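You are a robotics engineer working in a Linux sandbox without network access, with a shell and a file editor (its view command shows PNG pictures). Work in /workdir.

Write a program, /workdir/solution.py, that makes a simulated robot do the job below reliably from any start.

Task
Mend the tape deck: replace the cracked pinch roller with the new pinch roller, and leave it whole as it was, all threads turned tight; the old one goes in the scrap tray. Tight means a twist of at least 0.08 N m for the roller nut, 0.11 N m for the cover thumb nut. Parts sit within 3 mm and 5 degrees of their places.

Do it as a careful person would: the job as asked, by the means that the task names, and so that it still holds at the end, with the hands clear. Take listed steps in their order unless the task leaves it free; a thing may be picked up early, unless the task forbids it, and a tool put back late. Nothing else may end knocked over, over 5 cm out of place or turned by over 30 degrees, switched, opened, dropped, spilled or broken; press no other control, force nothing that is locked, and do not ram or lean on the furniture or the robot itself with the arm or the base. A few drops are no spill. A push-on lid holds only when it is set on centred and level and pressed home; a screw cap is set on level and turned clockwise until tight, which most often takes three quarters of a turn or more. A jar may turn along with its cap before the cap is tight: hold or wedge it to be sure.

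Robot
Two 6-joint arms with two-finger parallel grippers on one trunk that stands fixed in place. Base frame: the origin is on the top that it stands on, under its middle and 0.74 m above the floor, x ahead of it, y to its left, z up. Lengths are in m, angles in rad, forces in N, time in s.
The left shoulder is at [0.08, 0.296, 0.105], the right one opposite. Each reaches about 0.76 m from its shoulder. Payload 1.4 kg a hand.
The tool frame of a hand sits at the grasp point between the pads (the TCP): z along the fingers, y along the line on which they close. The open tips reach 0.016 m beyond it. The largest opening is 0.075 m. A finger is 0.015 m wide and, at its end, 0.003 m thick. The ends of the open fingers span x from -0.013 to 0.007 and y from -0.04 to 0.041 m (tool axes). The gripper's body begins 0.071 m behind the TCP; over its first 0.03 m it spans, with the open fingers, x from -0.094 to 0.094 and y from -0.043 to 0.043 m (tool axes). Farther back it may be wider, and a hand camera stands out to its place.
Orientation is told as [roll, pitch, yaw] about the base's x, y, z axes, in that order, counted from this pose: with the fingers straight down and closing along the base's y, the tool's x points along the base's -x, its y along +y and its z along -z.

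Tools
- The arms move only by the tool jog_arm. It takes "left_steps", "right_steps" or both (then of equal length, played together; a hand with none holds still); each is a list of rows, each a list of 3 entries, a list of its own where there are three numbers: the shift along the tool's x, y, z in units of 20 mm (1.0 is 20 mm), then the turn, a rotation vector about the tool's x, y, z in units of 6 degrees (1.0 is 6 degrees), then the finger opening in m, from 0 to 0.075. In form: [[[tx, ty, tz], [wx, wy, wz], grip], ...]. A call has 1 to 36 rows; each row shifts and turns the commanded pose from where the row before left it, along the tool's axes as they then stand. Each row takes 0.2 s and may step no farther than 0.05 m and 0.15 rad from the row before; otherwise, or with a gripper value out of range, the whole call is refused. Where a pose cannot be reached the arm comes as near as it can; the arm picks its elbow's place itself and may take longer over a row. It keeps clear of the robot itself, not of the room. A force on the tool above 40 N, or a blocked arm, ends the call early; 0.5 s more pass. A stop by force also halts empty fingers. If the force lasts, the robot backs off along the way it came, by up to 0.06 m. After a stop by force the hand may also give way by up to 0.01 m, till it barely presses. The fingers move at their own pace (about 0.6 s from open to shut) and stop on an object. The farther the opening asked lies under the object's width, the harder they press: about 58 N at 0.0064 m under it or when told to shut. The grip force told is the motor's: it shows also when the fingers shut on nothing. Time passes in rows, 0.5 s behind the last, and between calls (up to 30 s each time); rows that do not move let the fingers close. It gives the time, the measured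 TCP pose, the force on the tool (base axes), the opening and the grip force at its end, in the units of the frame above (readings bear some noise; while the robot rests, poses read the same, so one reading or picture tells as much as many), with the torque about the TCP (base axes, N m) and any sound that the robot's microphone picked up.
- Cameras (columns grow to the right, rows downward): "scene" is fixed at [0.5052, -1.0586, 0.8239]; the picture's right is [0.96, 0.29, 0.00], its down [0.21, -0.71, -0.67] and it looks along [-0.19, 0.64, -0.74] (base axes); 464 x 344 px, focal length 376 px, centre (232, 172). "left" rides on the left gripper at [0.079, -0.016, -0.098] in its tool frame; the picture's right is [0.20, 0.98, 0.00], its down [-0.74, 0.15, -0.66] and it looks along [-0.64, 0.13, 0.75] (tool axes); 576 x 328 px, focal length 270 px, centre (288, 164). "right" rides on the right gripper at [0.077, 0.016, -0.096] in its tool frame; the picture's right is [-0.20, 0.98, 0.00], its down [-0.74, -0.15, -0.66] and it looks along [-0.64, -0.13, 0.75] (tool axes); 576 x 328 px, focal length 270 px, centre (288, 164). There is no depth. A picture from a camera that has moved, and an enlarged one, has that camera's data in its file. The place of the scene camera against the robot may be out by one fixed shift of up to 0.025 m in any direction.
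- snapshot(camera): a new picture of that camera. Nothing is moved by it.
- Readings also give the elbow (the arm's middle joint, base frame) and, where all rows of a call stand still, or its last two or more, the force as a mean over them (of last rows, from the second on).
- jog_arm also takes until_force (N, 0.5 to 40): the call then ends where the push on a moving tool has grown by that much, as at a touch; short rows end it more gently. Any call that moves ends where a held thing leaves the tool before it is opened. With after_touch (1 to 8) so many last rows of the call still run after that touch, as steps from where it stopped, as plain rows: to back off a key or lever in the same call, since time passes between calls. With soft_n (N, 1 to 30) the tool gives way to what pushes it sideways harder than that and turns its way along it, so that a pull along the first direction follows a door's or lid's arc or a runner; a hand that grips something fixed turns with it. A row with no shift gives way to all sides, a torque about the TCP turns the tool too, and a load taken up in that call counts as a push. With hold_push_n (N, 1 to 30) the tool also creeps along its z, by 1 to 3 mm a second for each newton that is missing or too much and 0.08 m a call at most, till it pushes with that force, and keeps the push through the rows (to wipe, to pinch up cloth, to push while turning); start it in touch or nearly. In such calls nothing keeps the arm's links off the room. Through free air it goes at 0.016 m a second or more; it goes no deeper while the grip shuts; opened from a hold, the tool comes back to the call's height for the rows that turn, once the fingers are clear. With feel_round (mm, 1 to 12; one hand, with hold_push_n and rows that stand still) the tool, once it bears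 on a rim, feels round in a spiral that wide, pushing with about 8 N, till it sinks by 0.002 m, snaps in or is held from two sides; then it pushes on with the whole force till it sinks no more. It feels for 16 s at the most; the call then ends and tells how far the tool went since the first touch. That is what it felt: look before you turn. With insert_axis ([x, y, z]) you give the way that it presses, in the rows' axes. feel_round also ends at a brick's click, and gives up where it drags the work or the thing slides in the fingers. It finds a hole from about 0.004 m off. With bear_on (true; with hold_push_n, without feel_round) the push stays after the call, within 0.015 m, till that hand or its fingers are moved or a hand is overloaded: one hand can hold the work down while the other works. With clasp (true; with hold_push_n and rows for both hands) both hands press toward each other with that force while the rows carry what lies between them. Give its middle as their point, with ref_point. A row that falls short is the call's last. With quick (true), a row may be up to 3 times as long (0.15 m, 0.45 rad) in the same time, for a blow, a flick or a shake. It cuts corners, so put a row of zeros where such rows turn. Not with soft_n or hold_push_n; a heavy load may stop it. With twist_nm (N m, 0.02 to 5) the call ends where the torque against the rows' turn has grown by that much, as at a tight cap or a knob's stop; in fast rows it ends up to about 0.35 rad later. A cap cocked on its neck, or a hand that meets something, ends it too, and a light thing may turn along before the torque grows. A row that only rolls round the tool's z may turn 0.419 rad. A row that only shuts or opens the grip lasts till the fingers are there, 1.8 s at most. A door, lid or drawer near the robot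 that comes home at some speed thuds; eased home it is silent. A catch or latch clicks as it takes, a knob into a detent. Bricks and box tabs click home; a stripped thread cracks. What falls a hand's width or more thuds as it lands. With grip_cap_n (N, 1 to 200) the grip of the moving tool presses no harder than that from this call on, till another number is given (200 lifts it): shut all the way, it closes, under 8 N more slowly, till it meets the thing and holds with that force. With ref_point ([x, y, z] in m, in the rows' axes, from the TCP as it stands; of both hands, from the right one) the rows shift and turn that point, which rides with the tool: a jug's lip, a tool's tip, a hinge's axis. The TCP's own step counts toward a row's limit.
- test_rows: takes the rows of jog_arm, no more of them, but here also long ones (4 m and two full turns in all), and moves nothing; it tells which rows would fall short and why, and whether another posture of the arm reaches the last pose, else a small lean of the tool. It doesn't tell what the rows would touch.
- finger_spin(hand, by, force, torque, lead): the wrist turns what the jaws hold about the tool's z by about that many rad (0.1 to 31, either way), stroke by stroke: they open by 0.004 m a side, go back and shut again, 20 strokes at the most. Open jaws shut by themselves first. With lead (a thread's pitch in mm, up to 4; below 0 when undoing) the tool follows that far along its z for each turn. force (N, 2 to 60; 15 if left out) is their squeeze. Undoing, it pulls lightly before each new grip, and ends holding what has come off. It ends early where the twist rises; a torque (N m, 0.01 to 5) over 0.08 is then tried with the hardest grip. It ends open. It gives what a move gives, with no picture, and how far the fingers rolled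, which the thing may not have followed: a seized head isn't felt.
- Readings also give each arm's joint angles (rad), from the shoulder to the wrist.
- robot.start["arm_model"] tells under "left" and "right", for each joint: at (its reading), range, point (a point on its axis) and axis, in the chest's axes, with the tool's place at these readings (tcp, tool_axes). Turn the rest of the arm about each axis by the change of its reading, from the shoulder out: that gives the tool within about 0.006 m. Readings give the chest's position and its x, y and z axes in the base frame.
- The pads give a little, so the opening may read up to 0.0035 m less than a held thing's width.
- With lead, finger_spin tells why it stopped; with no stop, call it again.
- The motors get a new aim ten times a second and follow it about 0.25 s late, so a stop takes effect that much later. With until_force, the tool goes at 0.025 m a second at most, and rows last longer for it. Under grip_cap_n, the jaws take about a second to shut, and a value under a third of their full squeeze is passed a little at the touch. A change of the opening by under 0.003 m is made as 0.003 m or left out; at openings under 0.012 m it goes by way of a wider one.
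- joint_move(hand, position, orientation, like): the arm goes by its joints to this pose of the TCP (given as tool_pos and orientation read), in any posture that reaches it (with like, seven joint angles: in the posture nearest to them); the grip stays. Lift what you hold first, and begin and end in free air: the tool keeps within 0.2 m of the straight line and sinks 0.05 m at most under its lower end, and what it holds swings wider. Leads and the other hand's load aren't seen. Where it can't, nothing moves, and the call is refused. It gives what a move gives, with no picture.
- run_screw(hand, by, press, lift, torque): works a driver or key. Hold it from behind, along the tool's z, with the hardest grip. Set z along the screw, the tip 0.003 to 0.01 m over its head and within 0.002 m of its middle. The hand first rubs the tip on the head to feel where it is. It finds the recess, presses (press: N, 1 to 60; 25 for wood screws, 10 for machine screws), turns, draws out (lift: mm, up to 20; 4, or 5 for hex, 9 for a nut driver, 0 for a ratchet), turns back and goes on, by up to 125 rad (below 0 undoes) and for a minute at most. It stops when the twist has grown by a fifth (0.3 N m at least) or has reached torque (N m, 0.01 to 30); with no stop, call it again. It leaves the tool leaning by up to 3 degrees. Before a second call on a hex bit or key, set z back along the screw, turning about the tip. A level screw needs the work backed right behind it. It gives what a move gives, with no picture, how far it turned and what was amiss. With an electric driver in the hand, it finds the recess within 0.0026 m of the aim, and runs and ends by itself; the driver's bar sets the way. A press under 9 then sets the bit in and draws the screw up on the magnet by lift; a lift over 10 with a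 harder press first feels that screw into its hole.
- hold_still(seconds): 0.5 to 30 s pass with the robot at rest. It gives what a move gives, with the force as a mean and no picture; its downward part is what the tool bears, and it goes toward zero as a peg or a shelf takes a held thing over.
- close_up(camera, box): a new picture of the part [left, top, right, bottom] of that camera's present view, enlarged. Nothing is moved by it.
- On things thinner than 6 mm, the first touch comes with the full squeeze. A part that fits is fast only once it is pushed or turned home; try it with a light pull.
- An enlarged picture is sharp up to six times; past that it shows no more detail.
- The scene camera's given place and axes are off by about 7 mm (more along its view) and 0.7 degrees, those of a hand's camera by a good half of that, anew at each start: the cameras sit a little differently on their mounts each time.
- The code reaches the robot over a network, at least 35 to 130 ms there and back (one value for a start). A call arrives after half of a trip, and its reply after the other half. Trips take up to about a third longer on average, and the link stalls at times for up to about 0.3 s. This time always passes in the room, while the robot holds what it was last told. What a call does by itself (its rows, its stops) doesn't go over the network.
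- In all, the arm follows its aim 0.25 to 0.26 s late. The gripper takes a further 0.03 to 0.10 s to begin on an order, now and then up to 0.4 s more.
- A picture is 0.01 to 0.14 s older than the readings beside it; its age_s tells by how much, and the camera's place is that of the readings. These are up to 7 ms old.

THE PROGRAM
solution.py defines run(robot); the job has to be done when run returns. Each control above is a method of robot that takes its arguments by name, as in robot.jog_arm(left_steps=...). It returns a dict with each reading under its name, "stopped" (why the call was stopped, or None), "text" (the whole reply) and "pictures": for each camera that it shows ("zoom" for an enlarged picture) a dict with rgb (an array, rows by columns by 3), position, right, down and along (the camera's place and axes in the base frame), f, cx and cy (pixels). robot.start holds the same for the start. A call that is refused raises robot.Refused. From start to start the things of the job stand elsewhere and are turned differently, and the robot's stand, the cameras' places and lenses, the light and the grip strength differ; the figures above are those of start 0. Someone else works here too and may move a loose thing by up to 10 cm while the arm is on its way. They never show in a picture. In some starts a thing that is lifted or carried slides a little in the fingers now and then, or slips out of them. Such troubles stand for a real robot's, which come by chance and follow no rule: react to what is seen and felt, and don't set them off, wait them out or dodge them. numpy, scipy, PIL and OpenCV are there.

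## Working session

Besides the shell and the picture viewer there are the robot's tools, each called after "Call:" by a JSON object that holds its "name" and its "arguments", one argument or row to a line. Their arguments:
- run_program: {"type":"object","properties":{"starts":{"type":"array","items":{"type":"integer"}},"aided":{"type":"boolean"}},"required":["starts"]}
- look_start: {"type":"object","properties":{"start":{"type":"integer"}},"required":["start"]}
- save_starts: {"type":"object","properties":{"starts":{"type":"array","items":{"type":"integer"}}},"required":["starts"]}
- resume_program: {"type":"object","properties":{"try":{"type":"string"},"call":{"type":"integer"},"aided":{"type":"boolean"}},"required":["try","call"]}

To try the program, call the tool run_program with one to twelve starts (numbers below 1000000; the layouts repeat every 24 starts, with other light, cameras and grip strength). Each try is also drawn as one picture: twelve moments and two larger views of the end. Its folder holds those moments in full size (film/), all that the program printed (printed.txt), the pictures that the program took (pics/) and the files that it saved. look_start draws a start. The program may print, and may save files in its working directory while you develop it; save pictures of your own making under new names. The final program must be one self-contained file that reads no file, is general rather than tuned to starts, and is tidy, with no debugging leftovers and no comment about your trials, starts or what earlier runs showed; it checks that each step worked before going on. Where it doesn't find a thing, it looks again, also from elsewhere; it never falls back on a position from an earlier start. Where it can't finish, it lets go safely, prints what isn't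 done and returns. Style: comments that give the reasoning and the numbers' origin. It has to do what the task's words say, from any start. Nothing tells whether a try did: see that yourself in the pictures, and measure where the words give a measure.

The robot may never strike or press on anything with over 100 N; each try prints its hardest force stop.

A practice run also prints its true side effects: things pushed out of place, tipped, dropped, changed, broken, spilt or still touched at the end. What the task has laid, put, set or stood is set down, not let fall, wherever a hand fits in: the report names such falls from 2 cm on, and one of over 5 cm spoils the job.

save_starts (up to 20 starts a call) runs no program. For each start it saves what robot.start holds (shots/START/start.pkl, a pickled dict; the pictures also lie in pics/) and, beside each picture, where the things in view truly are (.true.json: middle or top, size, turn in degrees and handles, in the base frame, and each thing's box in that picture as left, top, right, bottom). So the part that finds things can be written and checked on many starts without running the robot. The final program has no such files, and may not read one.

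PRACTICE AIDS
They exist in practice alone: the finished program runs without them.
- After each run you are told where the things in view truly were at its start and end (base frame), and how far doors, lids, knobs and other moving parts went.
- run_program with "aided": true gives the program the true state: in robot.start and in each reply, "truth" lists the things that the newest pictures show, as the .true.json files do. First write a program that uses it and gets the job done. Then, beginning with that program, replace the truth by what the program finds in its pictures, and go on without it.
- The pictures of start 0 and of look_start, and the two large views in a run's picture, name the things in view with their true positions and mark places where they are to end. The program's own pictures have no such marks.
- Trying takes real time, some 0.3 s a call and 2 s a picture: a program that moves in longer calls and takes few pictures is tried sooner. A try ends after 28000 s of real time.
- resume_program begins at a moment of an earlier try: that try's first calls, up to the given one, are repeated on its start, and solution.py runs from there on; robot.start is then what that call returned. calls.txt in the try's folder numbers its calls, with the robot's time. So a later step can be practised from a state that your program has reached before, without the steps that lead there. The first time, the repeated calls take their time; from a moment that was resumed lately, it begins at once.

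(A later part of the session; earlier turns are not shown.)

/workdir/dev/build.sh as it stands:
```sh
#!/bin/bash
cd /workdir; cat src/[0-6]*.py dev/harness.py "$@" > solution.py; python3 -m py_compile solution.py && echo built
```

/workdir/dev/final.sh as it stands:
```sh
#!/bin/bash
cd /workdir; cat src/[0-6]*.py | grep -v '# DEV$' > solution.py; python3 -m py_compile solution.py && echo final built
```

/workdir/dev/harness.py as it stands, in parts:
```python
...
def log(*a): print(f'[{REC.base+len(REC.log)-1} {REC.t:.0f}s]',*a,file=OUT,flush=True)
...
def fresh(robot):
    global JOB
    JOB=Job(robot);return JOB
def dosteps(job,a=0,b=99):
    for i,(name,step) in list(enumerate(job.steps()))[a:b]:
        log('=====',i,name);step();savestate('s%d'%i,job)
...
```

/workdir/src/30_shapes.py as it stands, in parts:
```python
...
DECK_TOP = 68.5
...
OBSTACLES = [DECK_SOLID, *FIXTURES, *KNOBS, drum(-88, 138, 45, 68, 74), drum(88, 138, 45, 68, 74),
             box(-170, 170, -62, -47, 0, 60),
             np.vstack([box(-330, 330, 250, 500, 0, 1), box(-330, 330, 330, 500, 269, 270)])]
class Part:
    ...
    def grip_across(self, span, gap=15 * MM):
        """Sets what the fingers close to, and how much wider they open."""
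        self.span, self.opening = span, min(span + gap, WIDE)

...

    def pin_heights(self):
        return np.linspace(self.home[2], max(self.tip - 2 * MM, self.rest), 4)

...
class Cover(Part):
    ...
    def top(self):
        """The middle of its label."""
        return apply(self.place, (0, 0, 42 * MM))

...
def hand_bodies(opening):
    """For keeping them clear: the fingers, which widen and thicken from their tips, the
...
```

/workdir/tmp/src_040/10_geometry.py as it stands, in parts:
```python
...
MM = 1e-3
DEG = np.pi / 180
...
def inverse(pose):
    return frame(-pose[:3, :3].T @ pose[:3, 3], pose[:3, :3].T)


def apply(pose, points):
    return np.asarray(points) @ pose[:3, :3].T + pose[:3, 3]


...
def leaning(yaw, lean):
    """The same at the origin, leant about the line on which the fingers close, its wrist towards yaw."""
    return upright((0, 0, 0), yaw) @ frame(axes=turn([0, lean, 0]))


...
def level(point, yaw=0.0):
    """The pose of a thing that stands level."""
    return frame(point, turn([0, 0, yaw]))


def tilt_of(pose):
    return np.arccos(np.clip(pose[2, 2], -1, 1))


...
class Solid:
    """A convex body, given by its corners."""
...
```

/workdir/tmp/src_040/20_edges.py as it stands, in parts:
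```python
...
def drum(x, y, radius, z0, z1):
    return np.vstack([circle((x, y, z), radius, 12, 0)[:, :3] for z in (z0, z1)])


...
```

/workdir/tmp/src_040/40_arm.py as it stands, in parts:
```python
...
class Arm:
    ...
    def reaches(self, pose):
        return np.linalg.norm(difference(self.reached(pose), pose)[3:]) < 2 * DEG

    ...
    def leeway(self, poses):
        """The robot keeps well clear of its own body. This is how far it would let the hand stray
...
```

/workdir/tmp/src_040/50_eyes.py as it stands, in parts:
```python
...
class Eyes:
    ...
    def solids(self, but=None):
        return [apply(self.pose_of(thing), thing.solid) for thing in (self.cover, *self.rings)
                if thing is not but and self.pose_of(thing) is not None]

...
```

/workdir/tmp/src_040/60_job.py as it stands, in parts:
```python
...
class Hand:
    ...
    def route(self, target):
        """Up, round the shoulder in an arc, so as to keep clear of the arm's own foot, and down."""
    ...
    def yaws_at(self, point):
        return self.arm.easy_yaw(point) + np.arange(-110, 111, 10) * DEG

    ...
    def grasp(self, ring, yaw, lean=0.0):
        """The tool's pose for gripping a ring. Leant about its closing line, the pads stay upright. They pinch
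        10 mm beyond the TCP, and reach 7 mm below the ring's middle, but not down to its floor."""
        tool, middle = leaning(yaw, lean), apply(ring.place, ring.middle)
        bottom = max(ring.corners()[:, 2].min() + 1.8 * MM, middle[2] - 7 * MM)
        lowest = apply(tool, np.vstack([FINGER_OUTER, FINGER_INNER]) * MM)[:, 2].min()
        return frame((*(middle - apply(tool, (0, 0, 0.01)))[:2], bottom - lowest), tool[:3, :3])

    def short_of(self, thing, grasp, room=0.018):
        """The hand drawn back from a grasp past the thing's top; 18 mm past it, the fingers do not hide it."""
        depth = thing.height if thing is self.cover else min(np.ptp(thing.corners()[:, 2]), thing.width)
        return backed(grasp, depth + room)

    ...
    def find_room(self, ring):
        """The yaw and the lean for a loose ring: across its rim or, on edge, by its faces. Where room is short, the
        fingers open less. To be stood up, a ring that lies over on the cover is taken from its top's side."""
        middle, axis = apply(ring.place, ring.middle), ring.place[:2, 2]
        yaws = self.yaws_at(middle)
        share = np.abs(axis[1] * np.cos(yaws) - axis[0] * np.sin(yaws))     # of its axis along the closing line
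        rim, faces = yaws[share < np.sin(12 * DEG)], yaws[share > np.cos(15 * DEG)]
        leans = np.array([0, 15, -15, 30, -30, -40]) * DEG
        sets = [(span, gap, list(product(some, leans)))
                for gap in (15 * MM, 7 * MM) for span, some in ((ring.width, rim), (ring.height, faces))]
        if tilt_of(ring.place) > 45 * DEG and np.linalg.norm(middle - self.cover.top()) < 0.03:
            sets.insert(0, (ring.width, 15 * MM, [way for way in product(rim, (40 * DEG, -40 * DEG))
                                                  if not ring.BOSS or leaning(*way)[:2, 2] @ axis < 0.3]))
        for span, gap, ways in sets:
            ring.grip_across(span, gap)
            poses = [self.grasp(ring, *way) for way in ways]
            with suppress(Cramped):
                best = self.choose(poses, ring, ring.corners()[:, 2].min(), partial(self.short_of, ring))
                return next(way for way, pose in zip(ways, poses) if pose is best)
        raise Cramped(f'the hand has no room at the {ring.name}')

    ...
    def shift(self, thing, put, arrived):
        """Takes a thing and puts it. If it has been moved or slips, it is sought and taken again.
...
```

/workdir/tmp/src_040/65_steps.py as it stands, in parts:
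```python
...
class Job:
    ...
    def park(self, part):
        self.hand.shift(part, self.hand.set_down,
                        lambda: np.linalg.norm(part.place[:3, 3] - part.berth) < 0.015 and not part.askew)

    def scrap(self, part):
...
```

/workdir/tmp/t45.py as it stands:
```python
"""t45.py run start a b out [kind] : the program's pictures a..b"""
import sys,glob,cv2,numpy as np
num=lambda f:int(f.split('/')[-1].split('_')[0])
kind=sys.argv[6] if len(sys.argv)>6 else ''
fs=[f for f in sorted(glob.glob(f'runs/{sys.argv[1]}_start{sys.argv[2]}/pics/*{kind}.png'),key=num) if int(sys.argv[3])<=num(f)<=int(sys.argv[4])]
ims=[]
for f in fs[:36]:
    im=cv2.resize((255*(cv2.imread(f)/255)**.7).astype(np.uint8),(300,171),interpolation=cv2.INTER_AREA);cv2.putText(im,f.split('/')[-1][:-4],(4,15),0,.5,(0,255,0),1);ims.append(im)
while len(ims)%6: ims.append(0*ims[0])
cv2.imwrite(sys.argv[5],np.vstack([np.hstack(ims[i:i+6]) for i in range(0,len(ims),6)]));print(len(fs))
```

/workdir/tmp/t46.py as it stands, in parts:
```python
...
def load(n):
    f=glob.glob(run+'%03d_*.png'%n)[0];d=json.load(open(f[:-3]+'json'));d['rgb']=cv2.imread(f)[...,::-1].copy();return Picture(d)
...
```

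```bash
cd /workdir; cat > tmp/t53.py <<'E'
"""count close-ups at the roller's berth in each run"""
import sys,glob,json,numpy as np
B=np.array((.2025,-.2987,.078))
for d in sorted(sum((glob.glob(f'runs/{r}_start*') for r in sys.argv[1:]),[])):
    n=0
    for f in glob.glob(d+'/pics/*_zoom.json'):
        c=json.load(open(f))
        ray=np.array(c['along'])+np.array(c['right'])*(288-c['cx'])/c['f']+np.array(c['down'])*(164-c['cy'])/c['f'];ray/=np.linalg.norm(ray)
        n+=np.linalg.norm(np.cross(B-c['position'],ray))<.03
    if n: print(d.split('/')[1],'layout',int(d.split('start')[1])%24,n)
E
python3 tmp/t53.py 025 026 031 032 033 035 036 037 039 040 041; ls runs/039_start240 runs/026_start43
```

```text
025_start44 layout 20 2
025_start49 layout 1 2
025_start58 layout 10 2
026_start43 layout 19 8
026_start44 layout 20 4
031_start104 layout 8 9
031_start97 layout 1 5
032_start108 layout 12 8
032_start115 layout 19 4
032_start116 layout 20 5
032_start140 layout 20 4
036_start111 layout 15 4
036_start114 layout 18 4
036_start217 layout 1 8
036_start220 layout 4 4
036_start222 layout 6 4
036_start223 layout 7 4
037_start217 layout 1 2
039_start250 layout 10 8
040_start254 layout 14 9
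040_start260 layout 20 4
041_start265 layout 1 9
041_start283 layout 19 20
runs/026_start43:
calls.txt
film
film.png
log.pkl
pics
printed.txt
s0.pkl
s1.pkl
s10.pkl
s11.pkl
s12.pkl
s13.pkl
s2.pkl
s3.pkl
s4.pkl
s5.pkl
s6.pkl
s7.pkl
s8.pkl
s9.pkl
solution.py
trace.txt

runs/039_start240:
calls.txt
film
film.png
log.pkl
pics
printed.txt
s0.pkl
s1.pkl
s10.pkl
s11.pkl
s12.pkl
s13.pkl
s2.pkl
s3.pkl
s4.pkl
s5.pkl
s6.pkl
s7.pkl
s8.pkl
s9.pkl
solution.py
trace.txt
```

```bash
cd /workdir && cat > dev/e25.py <<'E'
def main(robot):
    job=fresh(robot);dosteps(job,0,2)
    hand=job.hand;arm=hand.arm
    for p in (job.left_nut,job.right_nut,job.roller_nut,job.spacer): p.place=level(p.berth)
    job.cover.place=level(job.cover.berth,90*DEG);job.old_roller.place=level((.25,0,.004))
    ring=job.new_roller
    foot = [drum(0, 0, 50, 0, 52), drum(0, 0, 36, 0, 100), drum(0, 0, 20, 0, 400)]
    foot += [c + [*arm.kinematics.points[0][:2], 0] for c in (drum(0, 0, 42, 0, 70), drum(0, 0, 58, 70, 140))]
    for berth in ((-125,-10),(-112,-14),(-120,72),(-125,66)):
        ring.place=level(np.r_[berth,DECK_TOP]*MM);ring.grip_across(ring.width)
        around=[*OBSTACLES,*hand.eyes.solids(but=ring),*(apply(inverse(arm.deck),c) for c in foot)]
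        around=[Solid(c) for c in around if c[:,2].max()>DECK_TOP*MM+3*MM]
        parts=[Solid(c) for c in hand_bodies(ring.opening)]
        for lean in (0,15,-15,30,-30,-40):
            row=[]
            for yaw in hand.yaws_at(ring.place[:3,3]):
                pose=hand.grasp(ring,yaw,lean*DEG);ap=hand.short_of(ring,pose)
                gap=min(p.gap(at,s) for at in (pose,ap) for p in parts for s in around)
                if gap<-1*MM: row.append('    .');continue
                if not arm.reaches(pose): row.append('    x');continue
                row.append('%2.0f/%2.0f'%(min(gap*1e3,99),arm.leeway([*hand.route(ap),pose])*1e3))
            log(berth,'%3d'%lean,' '.join(row))
E
dev/build.sh dev/e25.py
```

```text
built
```

Call:
{"name": "run_program", "arguments": {
  "starts": [283,260,43],
  "aided": true
}}

```text
start 283: the program ran to its end; ended at 57 s after 259 calls; force stops 0; side effects: none; picture: runs/042_start283/film.png
truly, at the start (base frame, m): head cover middle [0.298, -0.38, 0.09], turned -45.0 degrees; cover thumb nut middle [0.249, -0.331, 0.116], turned -45.0 degrees; cover thumb nut middle [0.348, -0.43, 0.116], turned -68.0 degrees; deck scrap top [0.525, -0.553, 0.004], turned -6.0 degrees; tape deck middle [0.361, -0.318, 0.062], turned -45.0 degrees; scrap tray middle [0.525, -0.553, 0.013], turned -6.0 degrees; leaflet middle [0.501, -0.07, 0.133], turned -43.0 degrees
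truly, at the end (base frame, m): head cover middle [0.298, -0.38, 0.09], turned -45.0 degrees; cover thumb nut middle [0.249, -0.331, 0.116], turned -45.0 degrees; cover thumb nut middle [0.348, -0.43, 0.116], turned -68.0 degrees; deck scrap top [0.525, -0.553, 0.004], turned -6.0 degrees; tape deck middle [0.361, -0.318, 0.062], turned -45.0 degrees; leaflet middle [0.501, -0.07, 0.133], turned -43.0 degrees; scrap tray middle [0.525, -0.553, 0.013], turned -6.0 degrees

start 260: the program ran to its end; ended at 68 s after 272 calls; force stops 0; side effects: none; picture: runs/042_start260/film.png
truly, at the start (base frame, m): new pinch roller middle [0.063, -0.047, 0.007], turned -149.0 degrees; head cover middle [0.298, -0.381, 0.09], turned -45.0 degrees; cover thumb nut middle [0.249, -0.331, 0.116], turned -45.0 degrees; cover thumb nut middle [0.348, -0.43, 0.117], turned -13.0 degrees; deck scrap top [0.631, -0.566, 0.004], turned -55.0 degrees; tape deck middle [0.361, -0.318, 0.062], turned -45.0 degrees
truly, at the end (base frame, m): new pinch roller middle [0.063, -0.047, 0.007], turned -149.0 degrees; head cover middle [0.298, -0.381, 0.09], turned -45.0 degrees; cover thumb nut middle [0.249, -0.331, 0.116], turned -45.0 degrees; cover thumb nut middle [0.348, -0.43, 0.117], turned -13.0 degrees; deck scrap top [0.631, -0.566, 0.004], turned -55.0 degrees; tape deck middle [0.361, -0.318, 0.062], turned -45.0 degrees; leaflet middle [0.6, -0.128, 0.133], turned -59.0 degrees; scrap tray middle [0.631, -0.566, 0.013], turned -55.0 degrees

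start 43: the program ran to its end; ended at 51 s after 259 calls; force stops 0; side effects: none; picture: runs/042_start43/film.png
truly, at the start (base frame, m): new pinch roller middle [0.139, -0.214, 0.007], turned 49.0 degrees; head cover middle [0.297, -0.382, 0.09], turned -46.0 degrees; cover thumb nut middle [0.248, -0.332, 0.116], turned -46.0 degrees; cover thumb nut middle [0.346, -0.432, 0.117], turned 4.0 degrees; deck scrap top [0.525, -0.553, 0.004], turned -6.0 degrees; tape deck middle [0.36, -0.321, 0.062], turned -46.0 degrees; scrap tray middle [0.525, -0.553, 0.013], turned -6.0 degrees; leaflet middle [0.501, -0.07, 0.133], turned -43.0 degrees
truly, at the end (base frame, m): new pinch roller middle [0.139, -0.214, 0.007], turned 49.0 degrees; head cover middle [0.297, -0.382, 0.09], turned -46.0 degrees; cover thumb nut middle [0.248, -0.332, 0.116], turned -46.0 degrees; cover thumb nut middle [0.346, -0.432, 0.117], turned 4.0 degrees; deck scrap top [0.525, -0.553, 0.004], turned -6.0 degrees; tape deck middle [0.36, -0.321, 0.062], turned -46.0 degrees; leaflet middle [0.501, -0.07, 0.133], turned -43.0 degrees; scrap tray middle [0.525, -0.553, 0.013], turned -6.0 degrees
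```

```bash
cd /workdir && cp tmp/final_040.py solution.py; for s in 283 260 43; do echo == $s; grep -v "STATE\|=====" runs/042_start$s/trace.txt | sed 's/^\[[^]]*\] //' | cut -c1-160; done
```

```text
== 283
fingers 1.00 [  83.4   15.4 -100.5]
  caught 3 0.93 130 [-23.2  -1.2   1.8] [-2.   3.9  1.3]
  caught 0 1.00 104 [-2.5 -0.6 -1.3] [-0.   0.2  0.1]
  caught 0 0.96 224 [ 1.2 -1.  -1.1] [ 0.4 -0.2 -0.1]
  caught 0 0.97 181 [-0.8  2.   0.1] [0.  0.2 0.3]
  caught 0 0.98 84 [-0.6 -1.4  1. ] [-0.1  0.4  0. ]
  caught 0 0.97 140 [ 1.4 -0.5 -0.7] [-0.3 -0.5 -0.2]
offsets [ 0.   0.   0.   4.5 -0.1 -0.6]
(-125, -10)   0  5/ 8  2/ 8     .     .     .     .  1/ 8 -0/ 8  1/ 8  1/ 8     .     .     .     .  2/ 8  5/ 8  6/ 8  6/ 8  5/ 8  9/ 8  7/ 8  4/ 8  1/ 8
(-125, -10)  15  4/ 8  0/ 8     .     .     .     .  3/ 8  1/ 8  1/ 8  1/ 8     .     .     .     .     . -0/ 8  3/ 8  7/ 8  8/ 8  3/ 8  0/ 8     .     .
(-125, -10) -15  8/ 8  6/ 8  2/ 8  4/ 8  9/ 8  3/ 8     . -1/ 8  1/ 8  1/ 8  1/ 4     .  1/-4  2/-4  2/-4  2/ 8  6/ 8  7/ 8  5/ 8  0/ 8  7/ 8 10/ 8  6/ 8
(-125, -10)  30  5/ 4 -0/ 8     .     .     .     .     .     .     .     .     .     .     .     .     .     .  0/ 8  7/ 8  8/ 8  1/ 8     .     .     .
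(-125, -10) -30     x     x 11/ 8 10/ 8  6/ 8  1/ 8     .     .  1/ 8     .     .     .     .     .     .     .     .  2/ 8  5/ 8  0/ 8     .     x     x
(-125, -10) -40     x     x     x     x  3/ 8     .     .     .     .     .     .     .     .     .     .     .     .  1/ 0  6/ 4     x     .     .     .
(-112, -14)   0     .     .     .     .     .     .     .  5/ 8  8/ 8  9/ 8 10/ 8  2/ 8     .     .     .     .     .     .     .     .  4/ 8 11/ 8 12/ 8
(-112, -14)  15     .     .     .     .     .     .     .  5/ 8  9/ 8  9/ 8  9/ 8  2/ 8     .     .     .     .     .     . -0/ 8  7/ 8  7/ 8  6/ 8  4/ 8
(-112, -14) -15     .     .     .     .     . -0/ 8  4/ 8  7/ 8  6/ 8  2/ 8  2/ 8  2/-4  2/-4     .     .     .     .     .     .     .     .     .  5/ 8
(-112, -14)  30  6/ 8     .     .     .     .     .     .  2/ 8     .     .     .     .     .     .     .     .     .     .  0/ 8 10/ 8  5/ 8     .     .
(-112, -14) -30     x     x -0/ 8  2/ 8  9/ 8  8/ 8  2/ 8  1/ 8  5/ 8     .     .     .     .     .     .     .  0/ 8  0/ 8 -1/ 8     .     .     .     .
(-112, -14) -40     x     x     x     x 14/ 8  7/ 8     .     .     .     .     .     .     .     .     .     .     .  3/ 8  1/ 8     .     .     .     .
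(-120, 72)   0     . -0/ 8  2/ 8  1/ 8     .     .     .  1/ 8  8/ 8  7/ 8  7/ 8 11/ 8 13/ 8 14/ 8 11/ 8  5/ 8     .     .     . -0/ 8  2/ 8  1/ 8     .
(-120, 72)  15     .  1/ 8  2/ 8 -1/ 8     .     .     .  0/ 8  5/ 8  2/ 8  5/ 8 10/ 8 11/ 8  9/ 8  7/ 8  3/ 8     .     .     .     .  2/ 8  1/ 8 -1/ 8
(-120, 72) -15     .     .  2/ 8  2/ 8 -1/ 8     .     .  3/ 8 11/ 8 13/ 8  9/ 8 12/ 8 14/ 8 11/ 8 13/ 8  7/ 8 -1/ 8     .     .  1/ 8  2/ 8  0/ 8     .
(-120, 72)  30     .     .     .     .     .     .     .     .     .     .     .     .  3/ 8  2/ 8  0/ 8     .     .     .     .     .  1/ 8  2/ 8  1/ 8
(-120, 72) -30     .     .  1/ 8  2/ 8  0/ 8     .     .  3/ 8 12/ 8 13/ 8     .     .     .     .  9/ 8  7/ 8  1/ 8     .     .  2/ 8  2/ 8 -0/ 8     .
(-120, 72) -40     .     .  1/ 8  3/ 8  1/ 8     . -0/ 8  4/ 8 10/ 8 10/ 8     .     .     .     .  7/ 8  8/ 8  3/ 8     . -1/ 8  3/ 8  2/ 8     x     .
(-125, 66)   0     .     .     .     .     .     . -1/ 8  7/ 8 13/ 8 13/ 8  7/ 8 13/ 8 16/ 8 18/ 8 15/ 8  8/ 8  1/ 8     .     .     .     .     .     .
(-125, 66)  15     .     .     .     .     .     .     .  4/ 8  9/ 8  6/ 8  5/ 8 11/ 8 15/ 8 13/ 8 10/ 8  5/ 8 -0/ 8     .  1/ 8     .     .     .     .
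(-125, 66) -15     .     .     .     .     .     .  0/ 8  6/ 8 10/ 8 13/ 8 11/ 8 13/ 8 11/ 8  3/ 8 14/ 8 10/ 8  2/ 8  0/ 8     .     .     .     .     .
(-125, 66)  30     .     .     .     .     .     .     .     .     .     .     .     .  5/ 8  4/ 8  2/ 8 -1/ 8     .     . -0/ 8     .     .     .     .
(-125, 66) -30     .     .     .     .     .     .     .  3/ 8  7/ 8  7/ 8     .     .     .     .  4/ 8  7/ 8  3/ 8 -1/ 8     .     .     .     .     .
(-125, 66) -40     .     .     .     .     .     .     .  1/ 8  4/ 8  7/ 8     .     .     .     .  3/ 8  4/ 8  1/ 8     .     .     .     .     .     .
== 260
fingers 0.96 [  82.1   16.6 -101.2]
  caught 16 0.84 149 [-24.7  20.6   0.7] [-0.1  1.1  1.4]
  caught 0 0.95 93 [-1.6  0.3  1.3] [-0.5  0.1  0.1]
  caught 0 0.95 218 [ 0.1 -1.1 -1.6] [ 0.4 -0.   0.2]
  caught 0 0.97 180 [-0.6  2.8  0.4] [ 0.1  0.1 -0.1]
  caught 0 1.00 87 [ 0.2 -1.9  0.7] [0.1 0.5 0.1]
  caught 0 0.92 134 [0.2 0.3 0.5] [-0.6 -0.5  0. ]
offsets [ 0.   0.1  0.1  1.  -0.5 -0.8]
(-125, -10)   0  5/ 8  2/ 8     .     .     .     .  1/ 8 -0/ 8  1/ 8  1/ 8     .     .     .     .  1/ 8  5/ 8  6/ 8  6/ 8  5/ 8  9/ 8  7/ 8  4/ 8  1/ 8
(-125, -10)  15  4/ 8  0/ 8     .     .     .     .  3/ 8  1/ 8  1/ 8  1/ 8     .     .     .     .     . -0/ 8  2/ 8  7/ 8  8/ 8  3/ 8  0/ 8     .     .
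(-125, -10) -15  8/ 8  6/ 8  2/ 8  4/ 8  9/ 8  3/ 8     . -1/ 8  1/ 8     .     .     .     .     .     . -1/ 8  8/ 8  7/ 8  5/ 8  1/ 8  7/ 8 10/ 8  6/ 8
(-125, -10)  30  5/ 8 -0/ 8     .     .     .     .     .     .     .     .     .     .     .     .     .     .  0/ 8  7/ 8  8/ 8  1/ 8     .     .     .
(-125, -10) -30     x     x 11/ 8 10/ 8  6/ 8  1/ 8     . -1/ 8  1/ 8     .     .     .     .     .     . -1/ 8  8/ 8  9/ 8  5/ 8  0/ 8     .     x     x
(-125, -10) -40     x     x     x  7/ 8  3/ 8     .     .     . -1/ 8     .     .     .     .     .     .     .  2/ 4 10/ 4  6/ 8  1/ 8     .     .     .
(-112, -14)   0     .     .     .     .     .     .     .  5/ 8  8/ 8  9/ 8 10/ 8  2/ 8     .     .     .     .     .     .     .     .  4/ 8 11/ 8 12/ 8
(-112, -14)  15     .     .     .     .     .     .     .  5/ 8  9/ 8  9/ 8  9/ 8  2/ 8     .     .     .     .     .     .  0/ 8  7/ 8  7/ 8  6/ 8  4/ 8
(-112, -14) -15     .     .     .     .     .  0/ 8  4/ 8  7/ 8  6/ 8     .     .     .     .     .     .     .     .     .     .     .     . -1/ 8  5/ 8
(-112, -14)  30  6/ 8     .     .     .     .     .     .  2/ 8     .     .     .     .     .     .     .     .     .     .  0/ 8 10/ 8  5/ 8     .     .
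(-112, -14) -30     x     x -0/ 8  2/ 8  9/ 8 14/ 8 10/ 8  4/ 8  5/ 8     .     .     .     .     .     .  0/ 8  0/ 8  0/ 8 -1/ 8     .     .     .     .
(-112, -14) -40     x     x     x 10/ 8 15/ 8 11/ 8  6/ 8  1/ 8  3/ 8     .     .     .     .     .     .  1/ 8  3/ 8  3/ 8  1/ 8     .     .     .     .
(-120, 72)   0     . -1/ 8  2/ 8  1/ 8     .     .     .  1/ 8  8/ 8  8/ 8  6/ 8 11/ 8 13/ 8 14/ 8 11/ 8  5/ 8 -1/ 8     .     . -1/ 8  2/ 8  1/ 8     .
(-120, 72)  15 -1/ 8  0/ 8  2/ 8  0/ 8     .     .     . -0/ 8  5/ 8  3/ 8  5/ 8  9/ 8 11/ 8  9/ 8  8/ 8  3/ 8     .     .     .     .  2/ 8  2/ 8 -1/ 8
(-120, 72) -15     .     .  2/ 8  2/ 8 -0/ 8     .     .  2/ 8 10/ 8 13/ 8  8/ 8 12/ 8 14/ 8 14/ 8 13/ 8  8/ 8  0/ 8     .     .  1/ 8  2/ 8  1/ 8     .
(-120, 72)  30     .     .     .     .     .     .     .     .     .     .     .     .  3/ 8  2/ 8  1/ 8     .     .     .     .     .  1/ 8  2/ 8  1/ 8
(-120, 72) -30     .     .  1/ 8  2/ 8  1/ 8     .     .  2/ 8 11/ 8 16/ 8 -0/ 8  2/ 4 -0/ 4     . 13/ 8  8/ 8  1/ 8     .     .  2/ 8  2/ 8  0/ 8     .
(-120, 72) -40     .     .  1/ 8  3/ 8  1/ 8     . -0/ 8  4/ 8  9/ 8 12/ 8     .     .     .     . 12/ 8  9/ 8  4/ 8 -1/ 8     .  2/ 8  2/ 8     x     .
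(-125, 66)   0     .     .     .     .     .     .     .  6/ 8 13/ 8 14/ 8  8/ 8 12/ 8 16/ 8 18/ 8 16/ 8  9/ 8  2/ 8     . -1/ 8     .     .     .     .
(-125, 66)  15     .     .     .     .     .     .     .  4/ 8  9/ 8  7/ 8  4/ 8 11/ 8 15/ 8 13/ 8 11/ 8  6/ 8  1/ 8     .  1/ 8     .     .     .     .
(-125, 66) -15     .     .     .     .     .     . -1/ 8  5/ 8 10/ 8 13/ 8 13/ 8 14/ 8 17/ 8 16/ 8 14/ 8 11/ 8  3/ 8 -0/ 8     .     .     .     .     .
(-125, 66)  30     .     .     .     .     .     .     .     .     .     .     .     .  5/ 8  4/ 8  3/ 8 -0/ 8 -1/ 8     . -0/ 8     .     .     .     .
(-125, 66) -30     .     .     .     .     .     .     .  2/ 8  7/ 8  9/ 8     .     .     .     . 11/ 8  7/ 8  4/ 8 -0/ 8     .     .     .     .     .
(-125, 66) -40     .     .     .     .     .     .     .  0/ 8  4/ 8  6/ 8     .     .     .     .  7/ 8  5/ 8  1/ 8     .     .     .     .     .     .
== 43
fingers 1.00 [ 81.5  17.8 -98.4]
  caught 3 0.90 137 [-13.   -2.3   1.5] [-1.7  3.8  1.9]
  caught 0 0.96 100 [-1.2 -0.7 -0.6] [-0.5  0.3  0.1]
  caught 0 0.95 221 [ 0.7  0.  -1.8] [ 0.6 -0.2 -0.1]
  caught 0 0.97 190 [-1.1  2.1  0.3] [0.1 0.2 0.3]
  caught 0 0.95 82 [-0.7 -1.8  0.9] [-0.2  0.3  0.1]
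  caught 0 0.94 134 [ 1.8 -0.6 -0.6] [-0.3 -0.5 -0.2]
offsets [ 0.   0.1  0.   4.2 -0.1 -0.6]
(-125, -10)   0  5/ 8  2/ 8     .     .     .     .  1/ 8 -0/ 8  1/ 8  1/ 8     .     .     .     .  2/ 8  5/ 8  6/ 8  6/ 8  5/ 8  9/ 8  7/ 8  4/ 8  1/ 8
(-125, -10)  15  4/ 8 -0/ 8     .     .     .     .  3/ 8  1/ 8  1/ 8  1/ 8     .     .     .     .     .  0/ 8  3/ 8  8/ 8  8/ 8  3/ 8  0/ 8     .     .
(-125, -10) -15  7/ 8  6/ 8  2/ 8  4/ 8  9/ 8  3/ 8     . -1/ 8  1/ 8  1/ 8  1/ 4     .  1/-4  2/-4  2/-4  2/ 8  6/ 8  7/ 8  4/ 8  0/ 8  7/ 8 10/ 8  6/ 8
(-125, -10)  30  5/ 4 -0/ 8     .     .     .     .     .     .     .     .     .     .     .     .     .     .  0/ 8  8/ 8  8/ 8  1/ 8     .     .     .
(-125, -10) -30     x     x 11/ 8 10/ 8  6/ 8  1/ 8     .     .  1/ 8     .     .     .     .     .     .     .     .  2/ 8  5/ 8  0/ 8     .     x     x
(-125, -10) -40     x     x     x     x  3/ 8     .     .     .     .     .     .     .     .     .     .     .     .  2/ 0  6/ 4     x     .     .     .
(-112, -14)   0     .     .     .     .     .     .     .  5/ 8  8/ 8  9/ 8 10/ 8  2/ 8     .     .     .     .     .     .     .     .  4/ 8 11/ 8 12/ 8
(-112, -14)  15     .     .     .     .     .     .     .  5/ 8  9/ 8  9/ 8  9/ 8  2/ 8     .     .     .     .     .     .  0/ 8  7/ 8  7/ 8  6/ 8  4/ 8
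(-112, -14) -15     .     .     .     .     .  0/ 8  4/ 8  7/ 8  6/ 8  2/ 8  2/ 8  2/-4  2/-4     .     .     .     .     .     .     .     .     .  5/ 8
(-112, -14)  30  6/ 8     .     .     .     .     .     .  2/ 8     .     .     .     .     .     .     .     .     .     .  0/ 8 10/ 8  5/ 8     .     .
(-112, -14) -30     x     x -0/ 8  2/ 8  9/ 8  8/ 8  2/ 8  1/ 8  5/ 8     .     .     .     .     .     .     .  0/ 8  0/ 8 -1/ 8     .     .     .     .
(-112, -14) -40     x     x     x     x 14/ 8  7/ 8     .     .     .     .     .     .     .     .     .     .     .  3/ 8  1/ 8     .     .     .     .
(-120, 72)   0     . -0/ 8  2/ 8  1/ 8     .     .     .  2/ 8  8/ 8  7/ 8  7/ 8 11/ 8 13/ 8 14/ 8 11/ 8  5/ 8     .     .     . -0/ 8  2/ 8  1/ 8     .
(-120, 72)  15     .  1/ 8  2/ 8 -1/ 8     .     .     .  0/ 8  5/ 8  2/ 8  5/ 8 10/ 8 11/ 8  9/ 8  7/ 8  3/ 8     .     .     .     .  2/ 8  1/ 8 -1/ 8
(-120, 72) -15     .     .  2/ 8  2/ 8 -1/ 8     .     .  3/ 8 11/ 8 13/ 8  9/ 8 12/ 8 14/ 8 11/ 8 13/ 8  7/ 8 -1/ 8     .     .  1/ 8  2/ 8  0/ 8     .
(-120, 72)  30     .     .     .     .     .     .     .     .     .     .     .     .  3/ 8  2/ 8  0/ 8     .     .     .     .     .  1/ 8  2/ 8  1/ 8
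(-120, 72) -30     .     .  1/ 8  2/ 8  0/ 8     .     .  3/ 8 12/ 8 13/ 8     .     .     .     .  9/ 8  7/ 8  1/ 8     .     .  2/ 8  2/ 8 -0/ 8     .
(-120, 72) -40     .     .  1/ 8  3/ 8  1/ 8     . -0/ 8  4/ 8 10/ 8 10/ 8     .     .     .     .  7/ 8  8/ 8  3/ 8     . -1/ 8  3/ 8  2/ 8     x     .
(-125, 66)   0     .     .     .     .     .     . -1/ 8  7/ 8 13/ 8 13/ 8  7/ 8 13/ 8 16/ 8 18/ 8 15/ 8  8/ 8  1/ 8     .     .     .     .     .     .
(-125, 66)  15     .     .     .     .     .     .     .  4/ 8  9/ 8  6/ 8  5/ 8 11/ 8 15/ 8 13/ 8 10/ 8  5/ 8 -0/ 8     .  1/ 8     .     .     .     .
(-125, 66) -15     .     .     .     .     .     .  0/ 8  6/ 8 10/ 8 13/ 8 11/ 8 13/ 8 11/ 8  4/ 8 14/ 8 10/ 8  2/ 8  0/ 8     .     .     .     .     .
(-125, 66)  30     .     .     .     .     .     .     .     .     .     .     .     .  5/ 8  4/ 8  2/ 8 -1/ 8     .     . -0/ 8     .     .     .     .
(-125, 66) -30     .     .     .     .     .     .     .  3/ 8  7/ 8  8/ 8     .     .     .     .  4/ 8  7/ 8  3/ 8 -1/ 8     .     .     .     .     .
(-125, 66) -40     .     .     .     .     .     .     .  1/ 8  4/ 8  7/ 8     .     .     .     .  3/ 8  4/ 8  1/ 8     .     .     .     .     .     .
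```

```bash
cd /workdir && python3 - <<'E'
p='src/60_job.py';s=open(p).read()
a='''        if tilt_of(ring.place) > 45 * DEG and np.linalg.norm(middle - self.cover.top()) < 0.03:
            sets.insert(0, (ring.width, 15 * MM, [way for way in product(rim, (40 * DEG, -40 * DEG))
                                                  if not ring.BOSS or leaning(*way)[:2, 2] @ axis < 0.3]))
'''
assert a in s
s=s.replace(a,a+'''        if ring.on_berth(8 * MM):       # it was stood there to be taken upright, as its pin requires
            sets.insert(0, (ring.width, 15 * MM, list(product(rim, [0]))))
''')
open(p,'w').write(s)
import glob
for p in glob.glob('src/*.py'):
    s=open(p).read();t=s
    s=s.replace('''    def pin_heights(self):''','''    def on_berth(self, within):
        return np.linalg.norm(self.place[:3, 3] - self.berth) < within and not self.askew

    def pin_heights(self):''')
    s=s.replace('''        self.hand.shift(part, self.hand.set_down,
                        lambda: np.linalg.norm(part.place[:3, 3] - part.berth) < 0.015 and not part.askew)
''','''        self.hand.shift(part, self.hand.set_down, lambda: part.on_berth(15 * MM))
''')
    if s!=t: open(p,'w').write(s);print('changed',p)
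E
diff -r src tmp/src_040; python3 tmp/t45.py 041 275 322 440 tmp/a.png
```

```text
changed src/65_steps.py
changed src/30_shapes.py
diff -r src/30_shapes.py tmp/src_040/30_shapes.py
62,64d61
<     def on_berth(self, within):
<         return np.linalg.norm(self.place[:3, 3] - self.berth) < within and not self.askew
< 
diff -r src/60_job.py tmp/src_040/60_job.py
274,275d273
<         if ring.on_berth(8 * MM):       # it was stood there to be taken upright, as its pin requires
<             sets.insert(0, (ring.width, 15 * MM, list(product(rim, [0]))))
diff -r src/65_steps.py tmp/src_040/65_steps.py
21c21,22
<         self.hand.shift(part, self.hand.set_down, lambda: part.on_berth(15 * MM))
---
>         self.hand.shift(part, self.hand.set_down,
>                         lambda: np.linalg.norm(part.place[:3, 3] - part.berth) < 0.015 and not part.askew)
43
```

View /workdir/tmp/a.png

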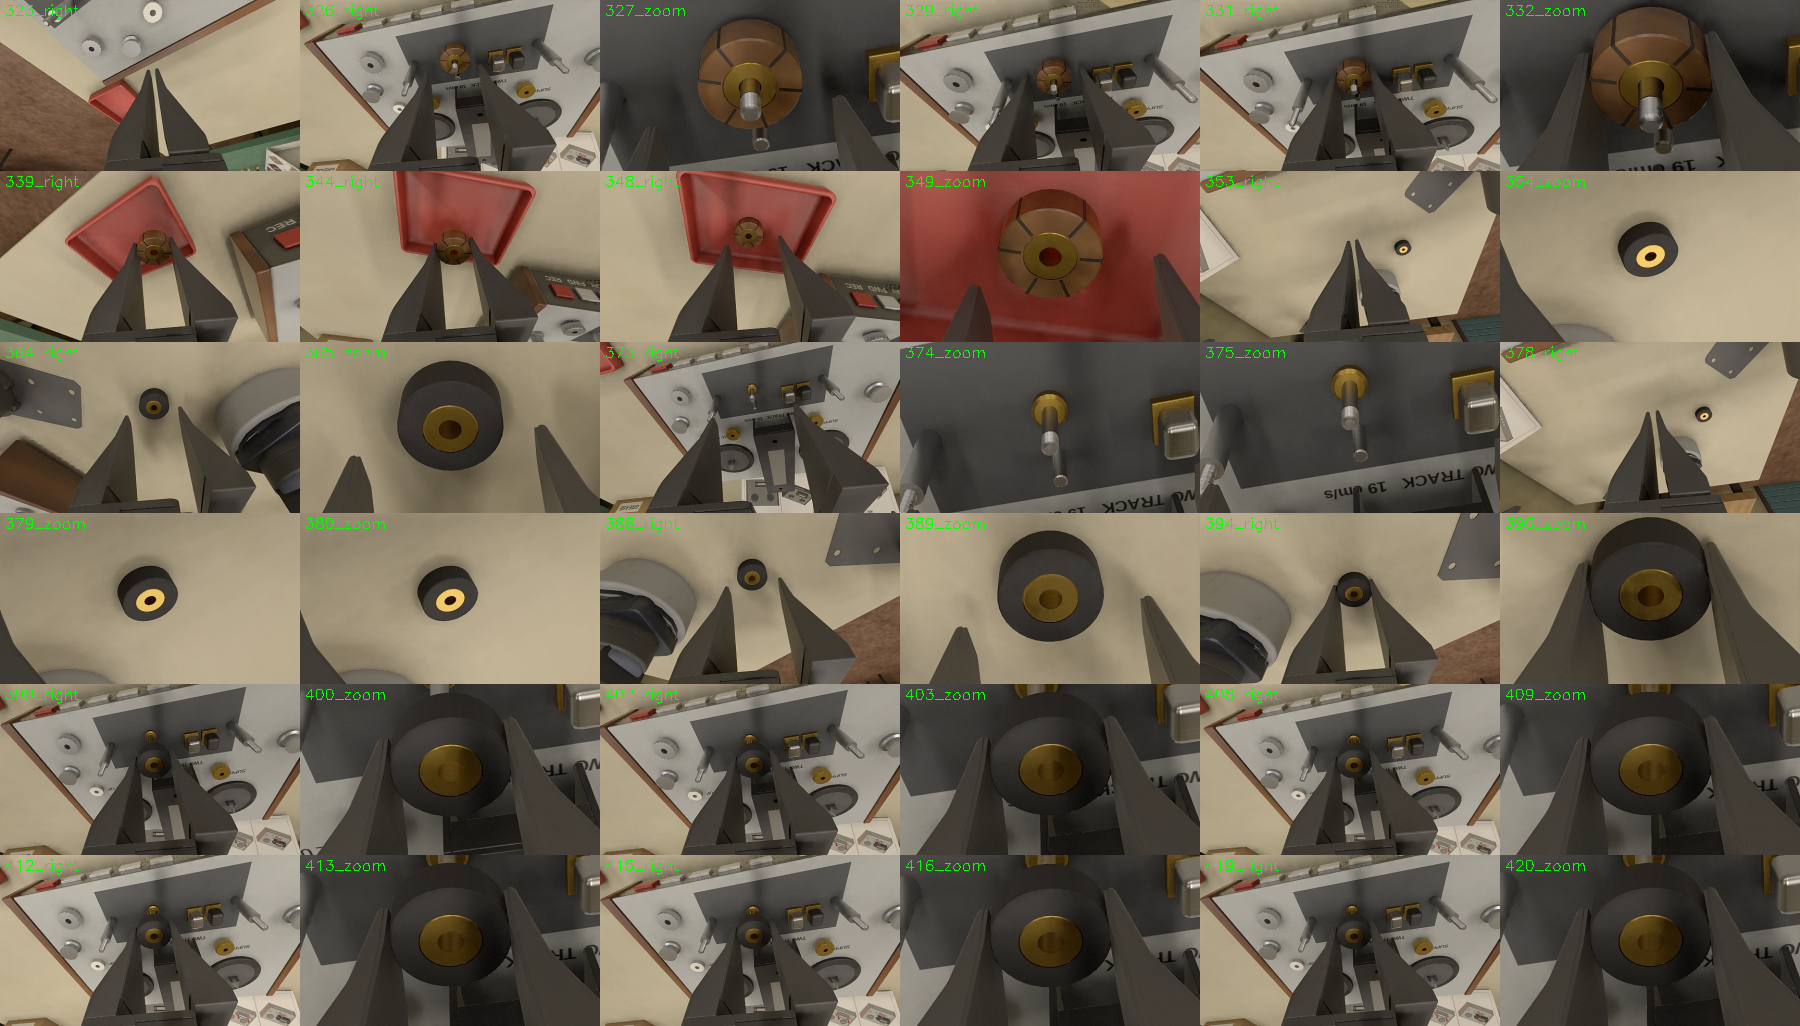

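```bash
cd /workdir && dev/final.sh && python3 tmp/lint.py; cp solution.py tmp/final_043.py; rm -rf tmp/src_043; cp -r src tmp/src_043; diff tmp/final_040.py solution.py | wc -l
```

```text
final built
never read: ['run']
undefined: []
unused in lying ['propped']
long: [] lines 1839
['        colour = cv2.GaussianBlur(np.log(self.colour + 20), (0, 0), 0.8)', "        print('The pinch roller is replaced, and all three nuts are tight.')", "        print(f'Stopped: {trouble}. Not done:', '; '.join(name for name, _ in steps))"]
12
```

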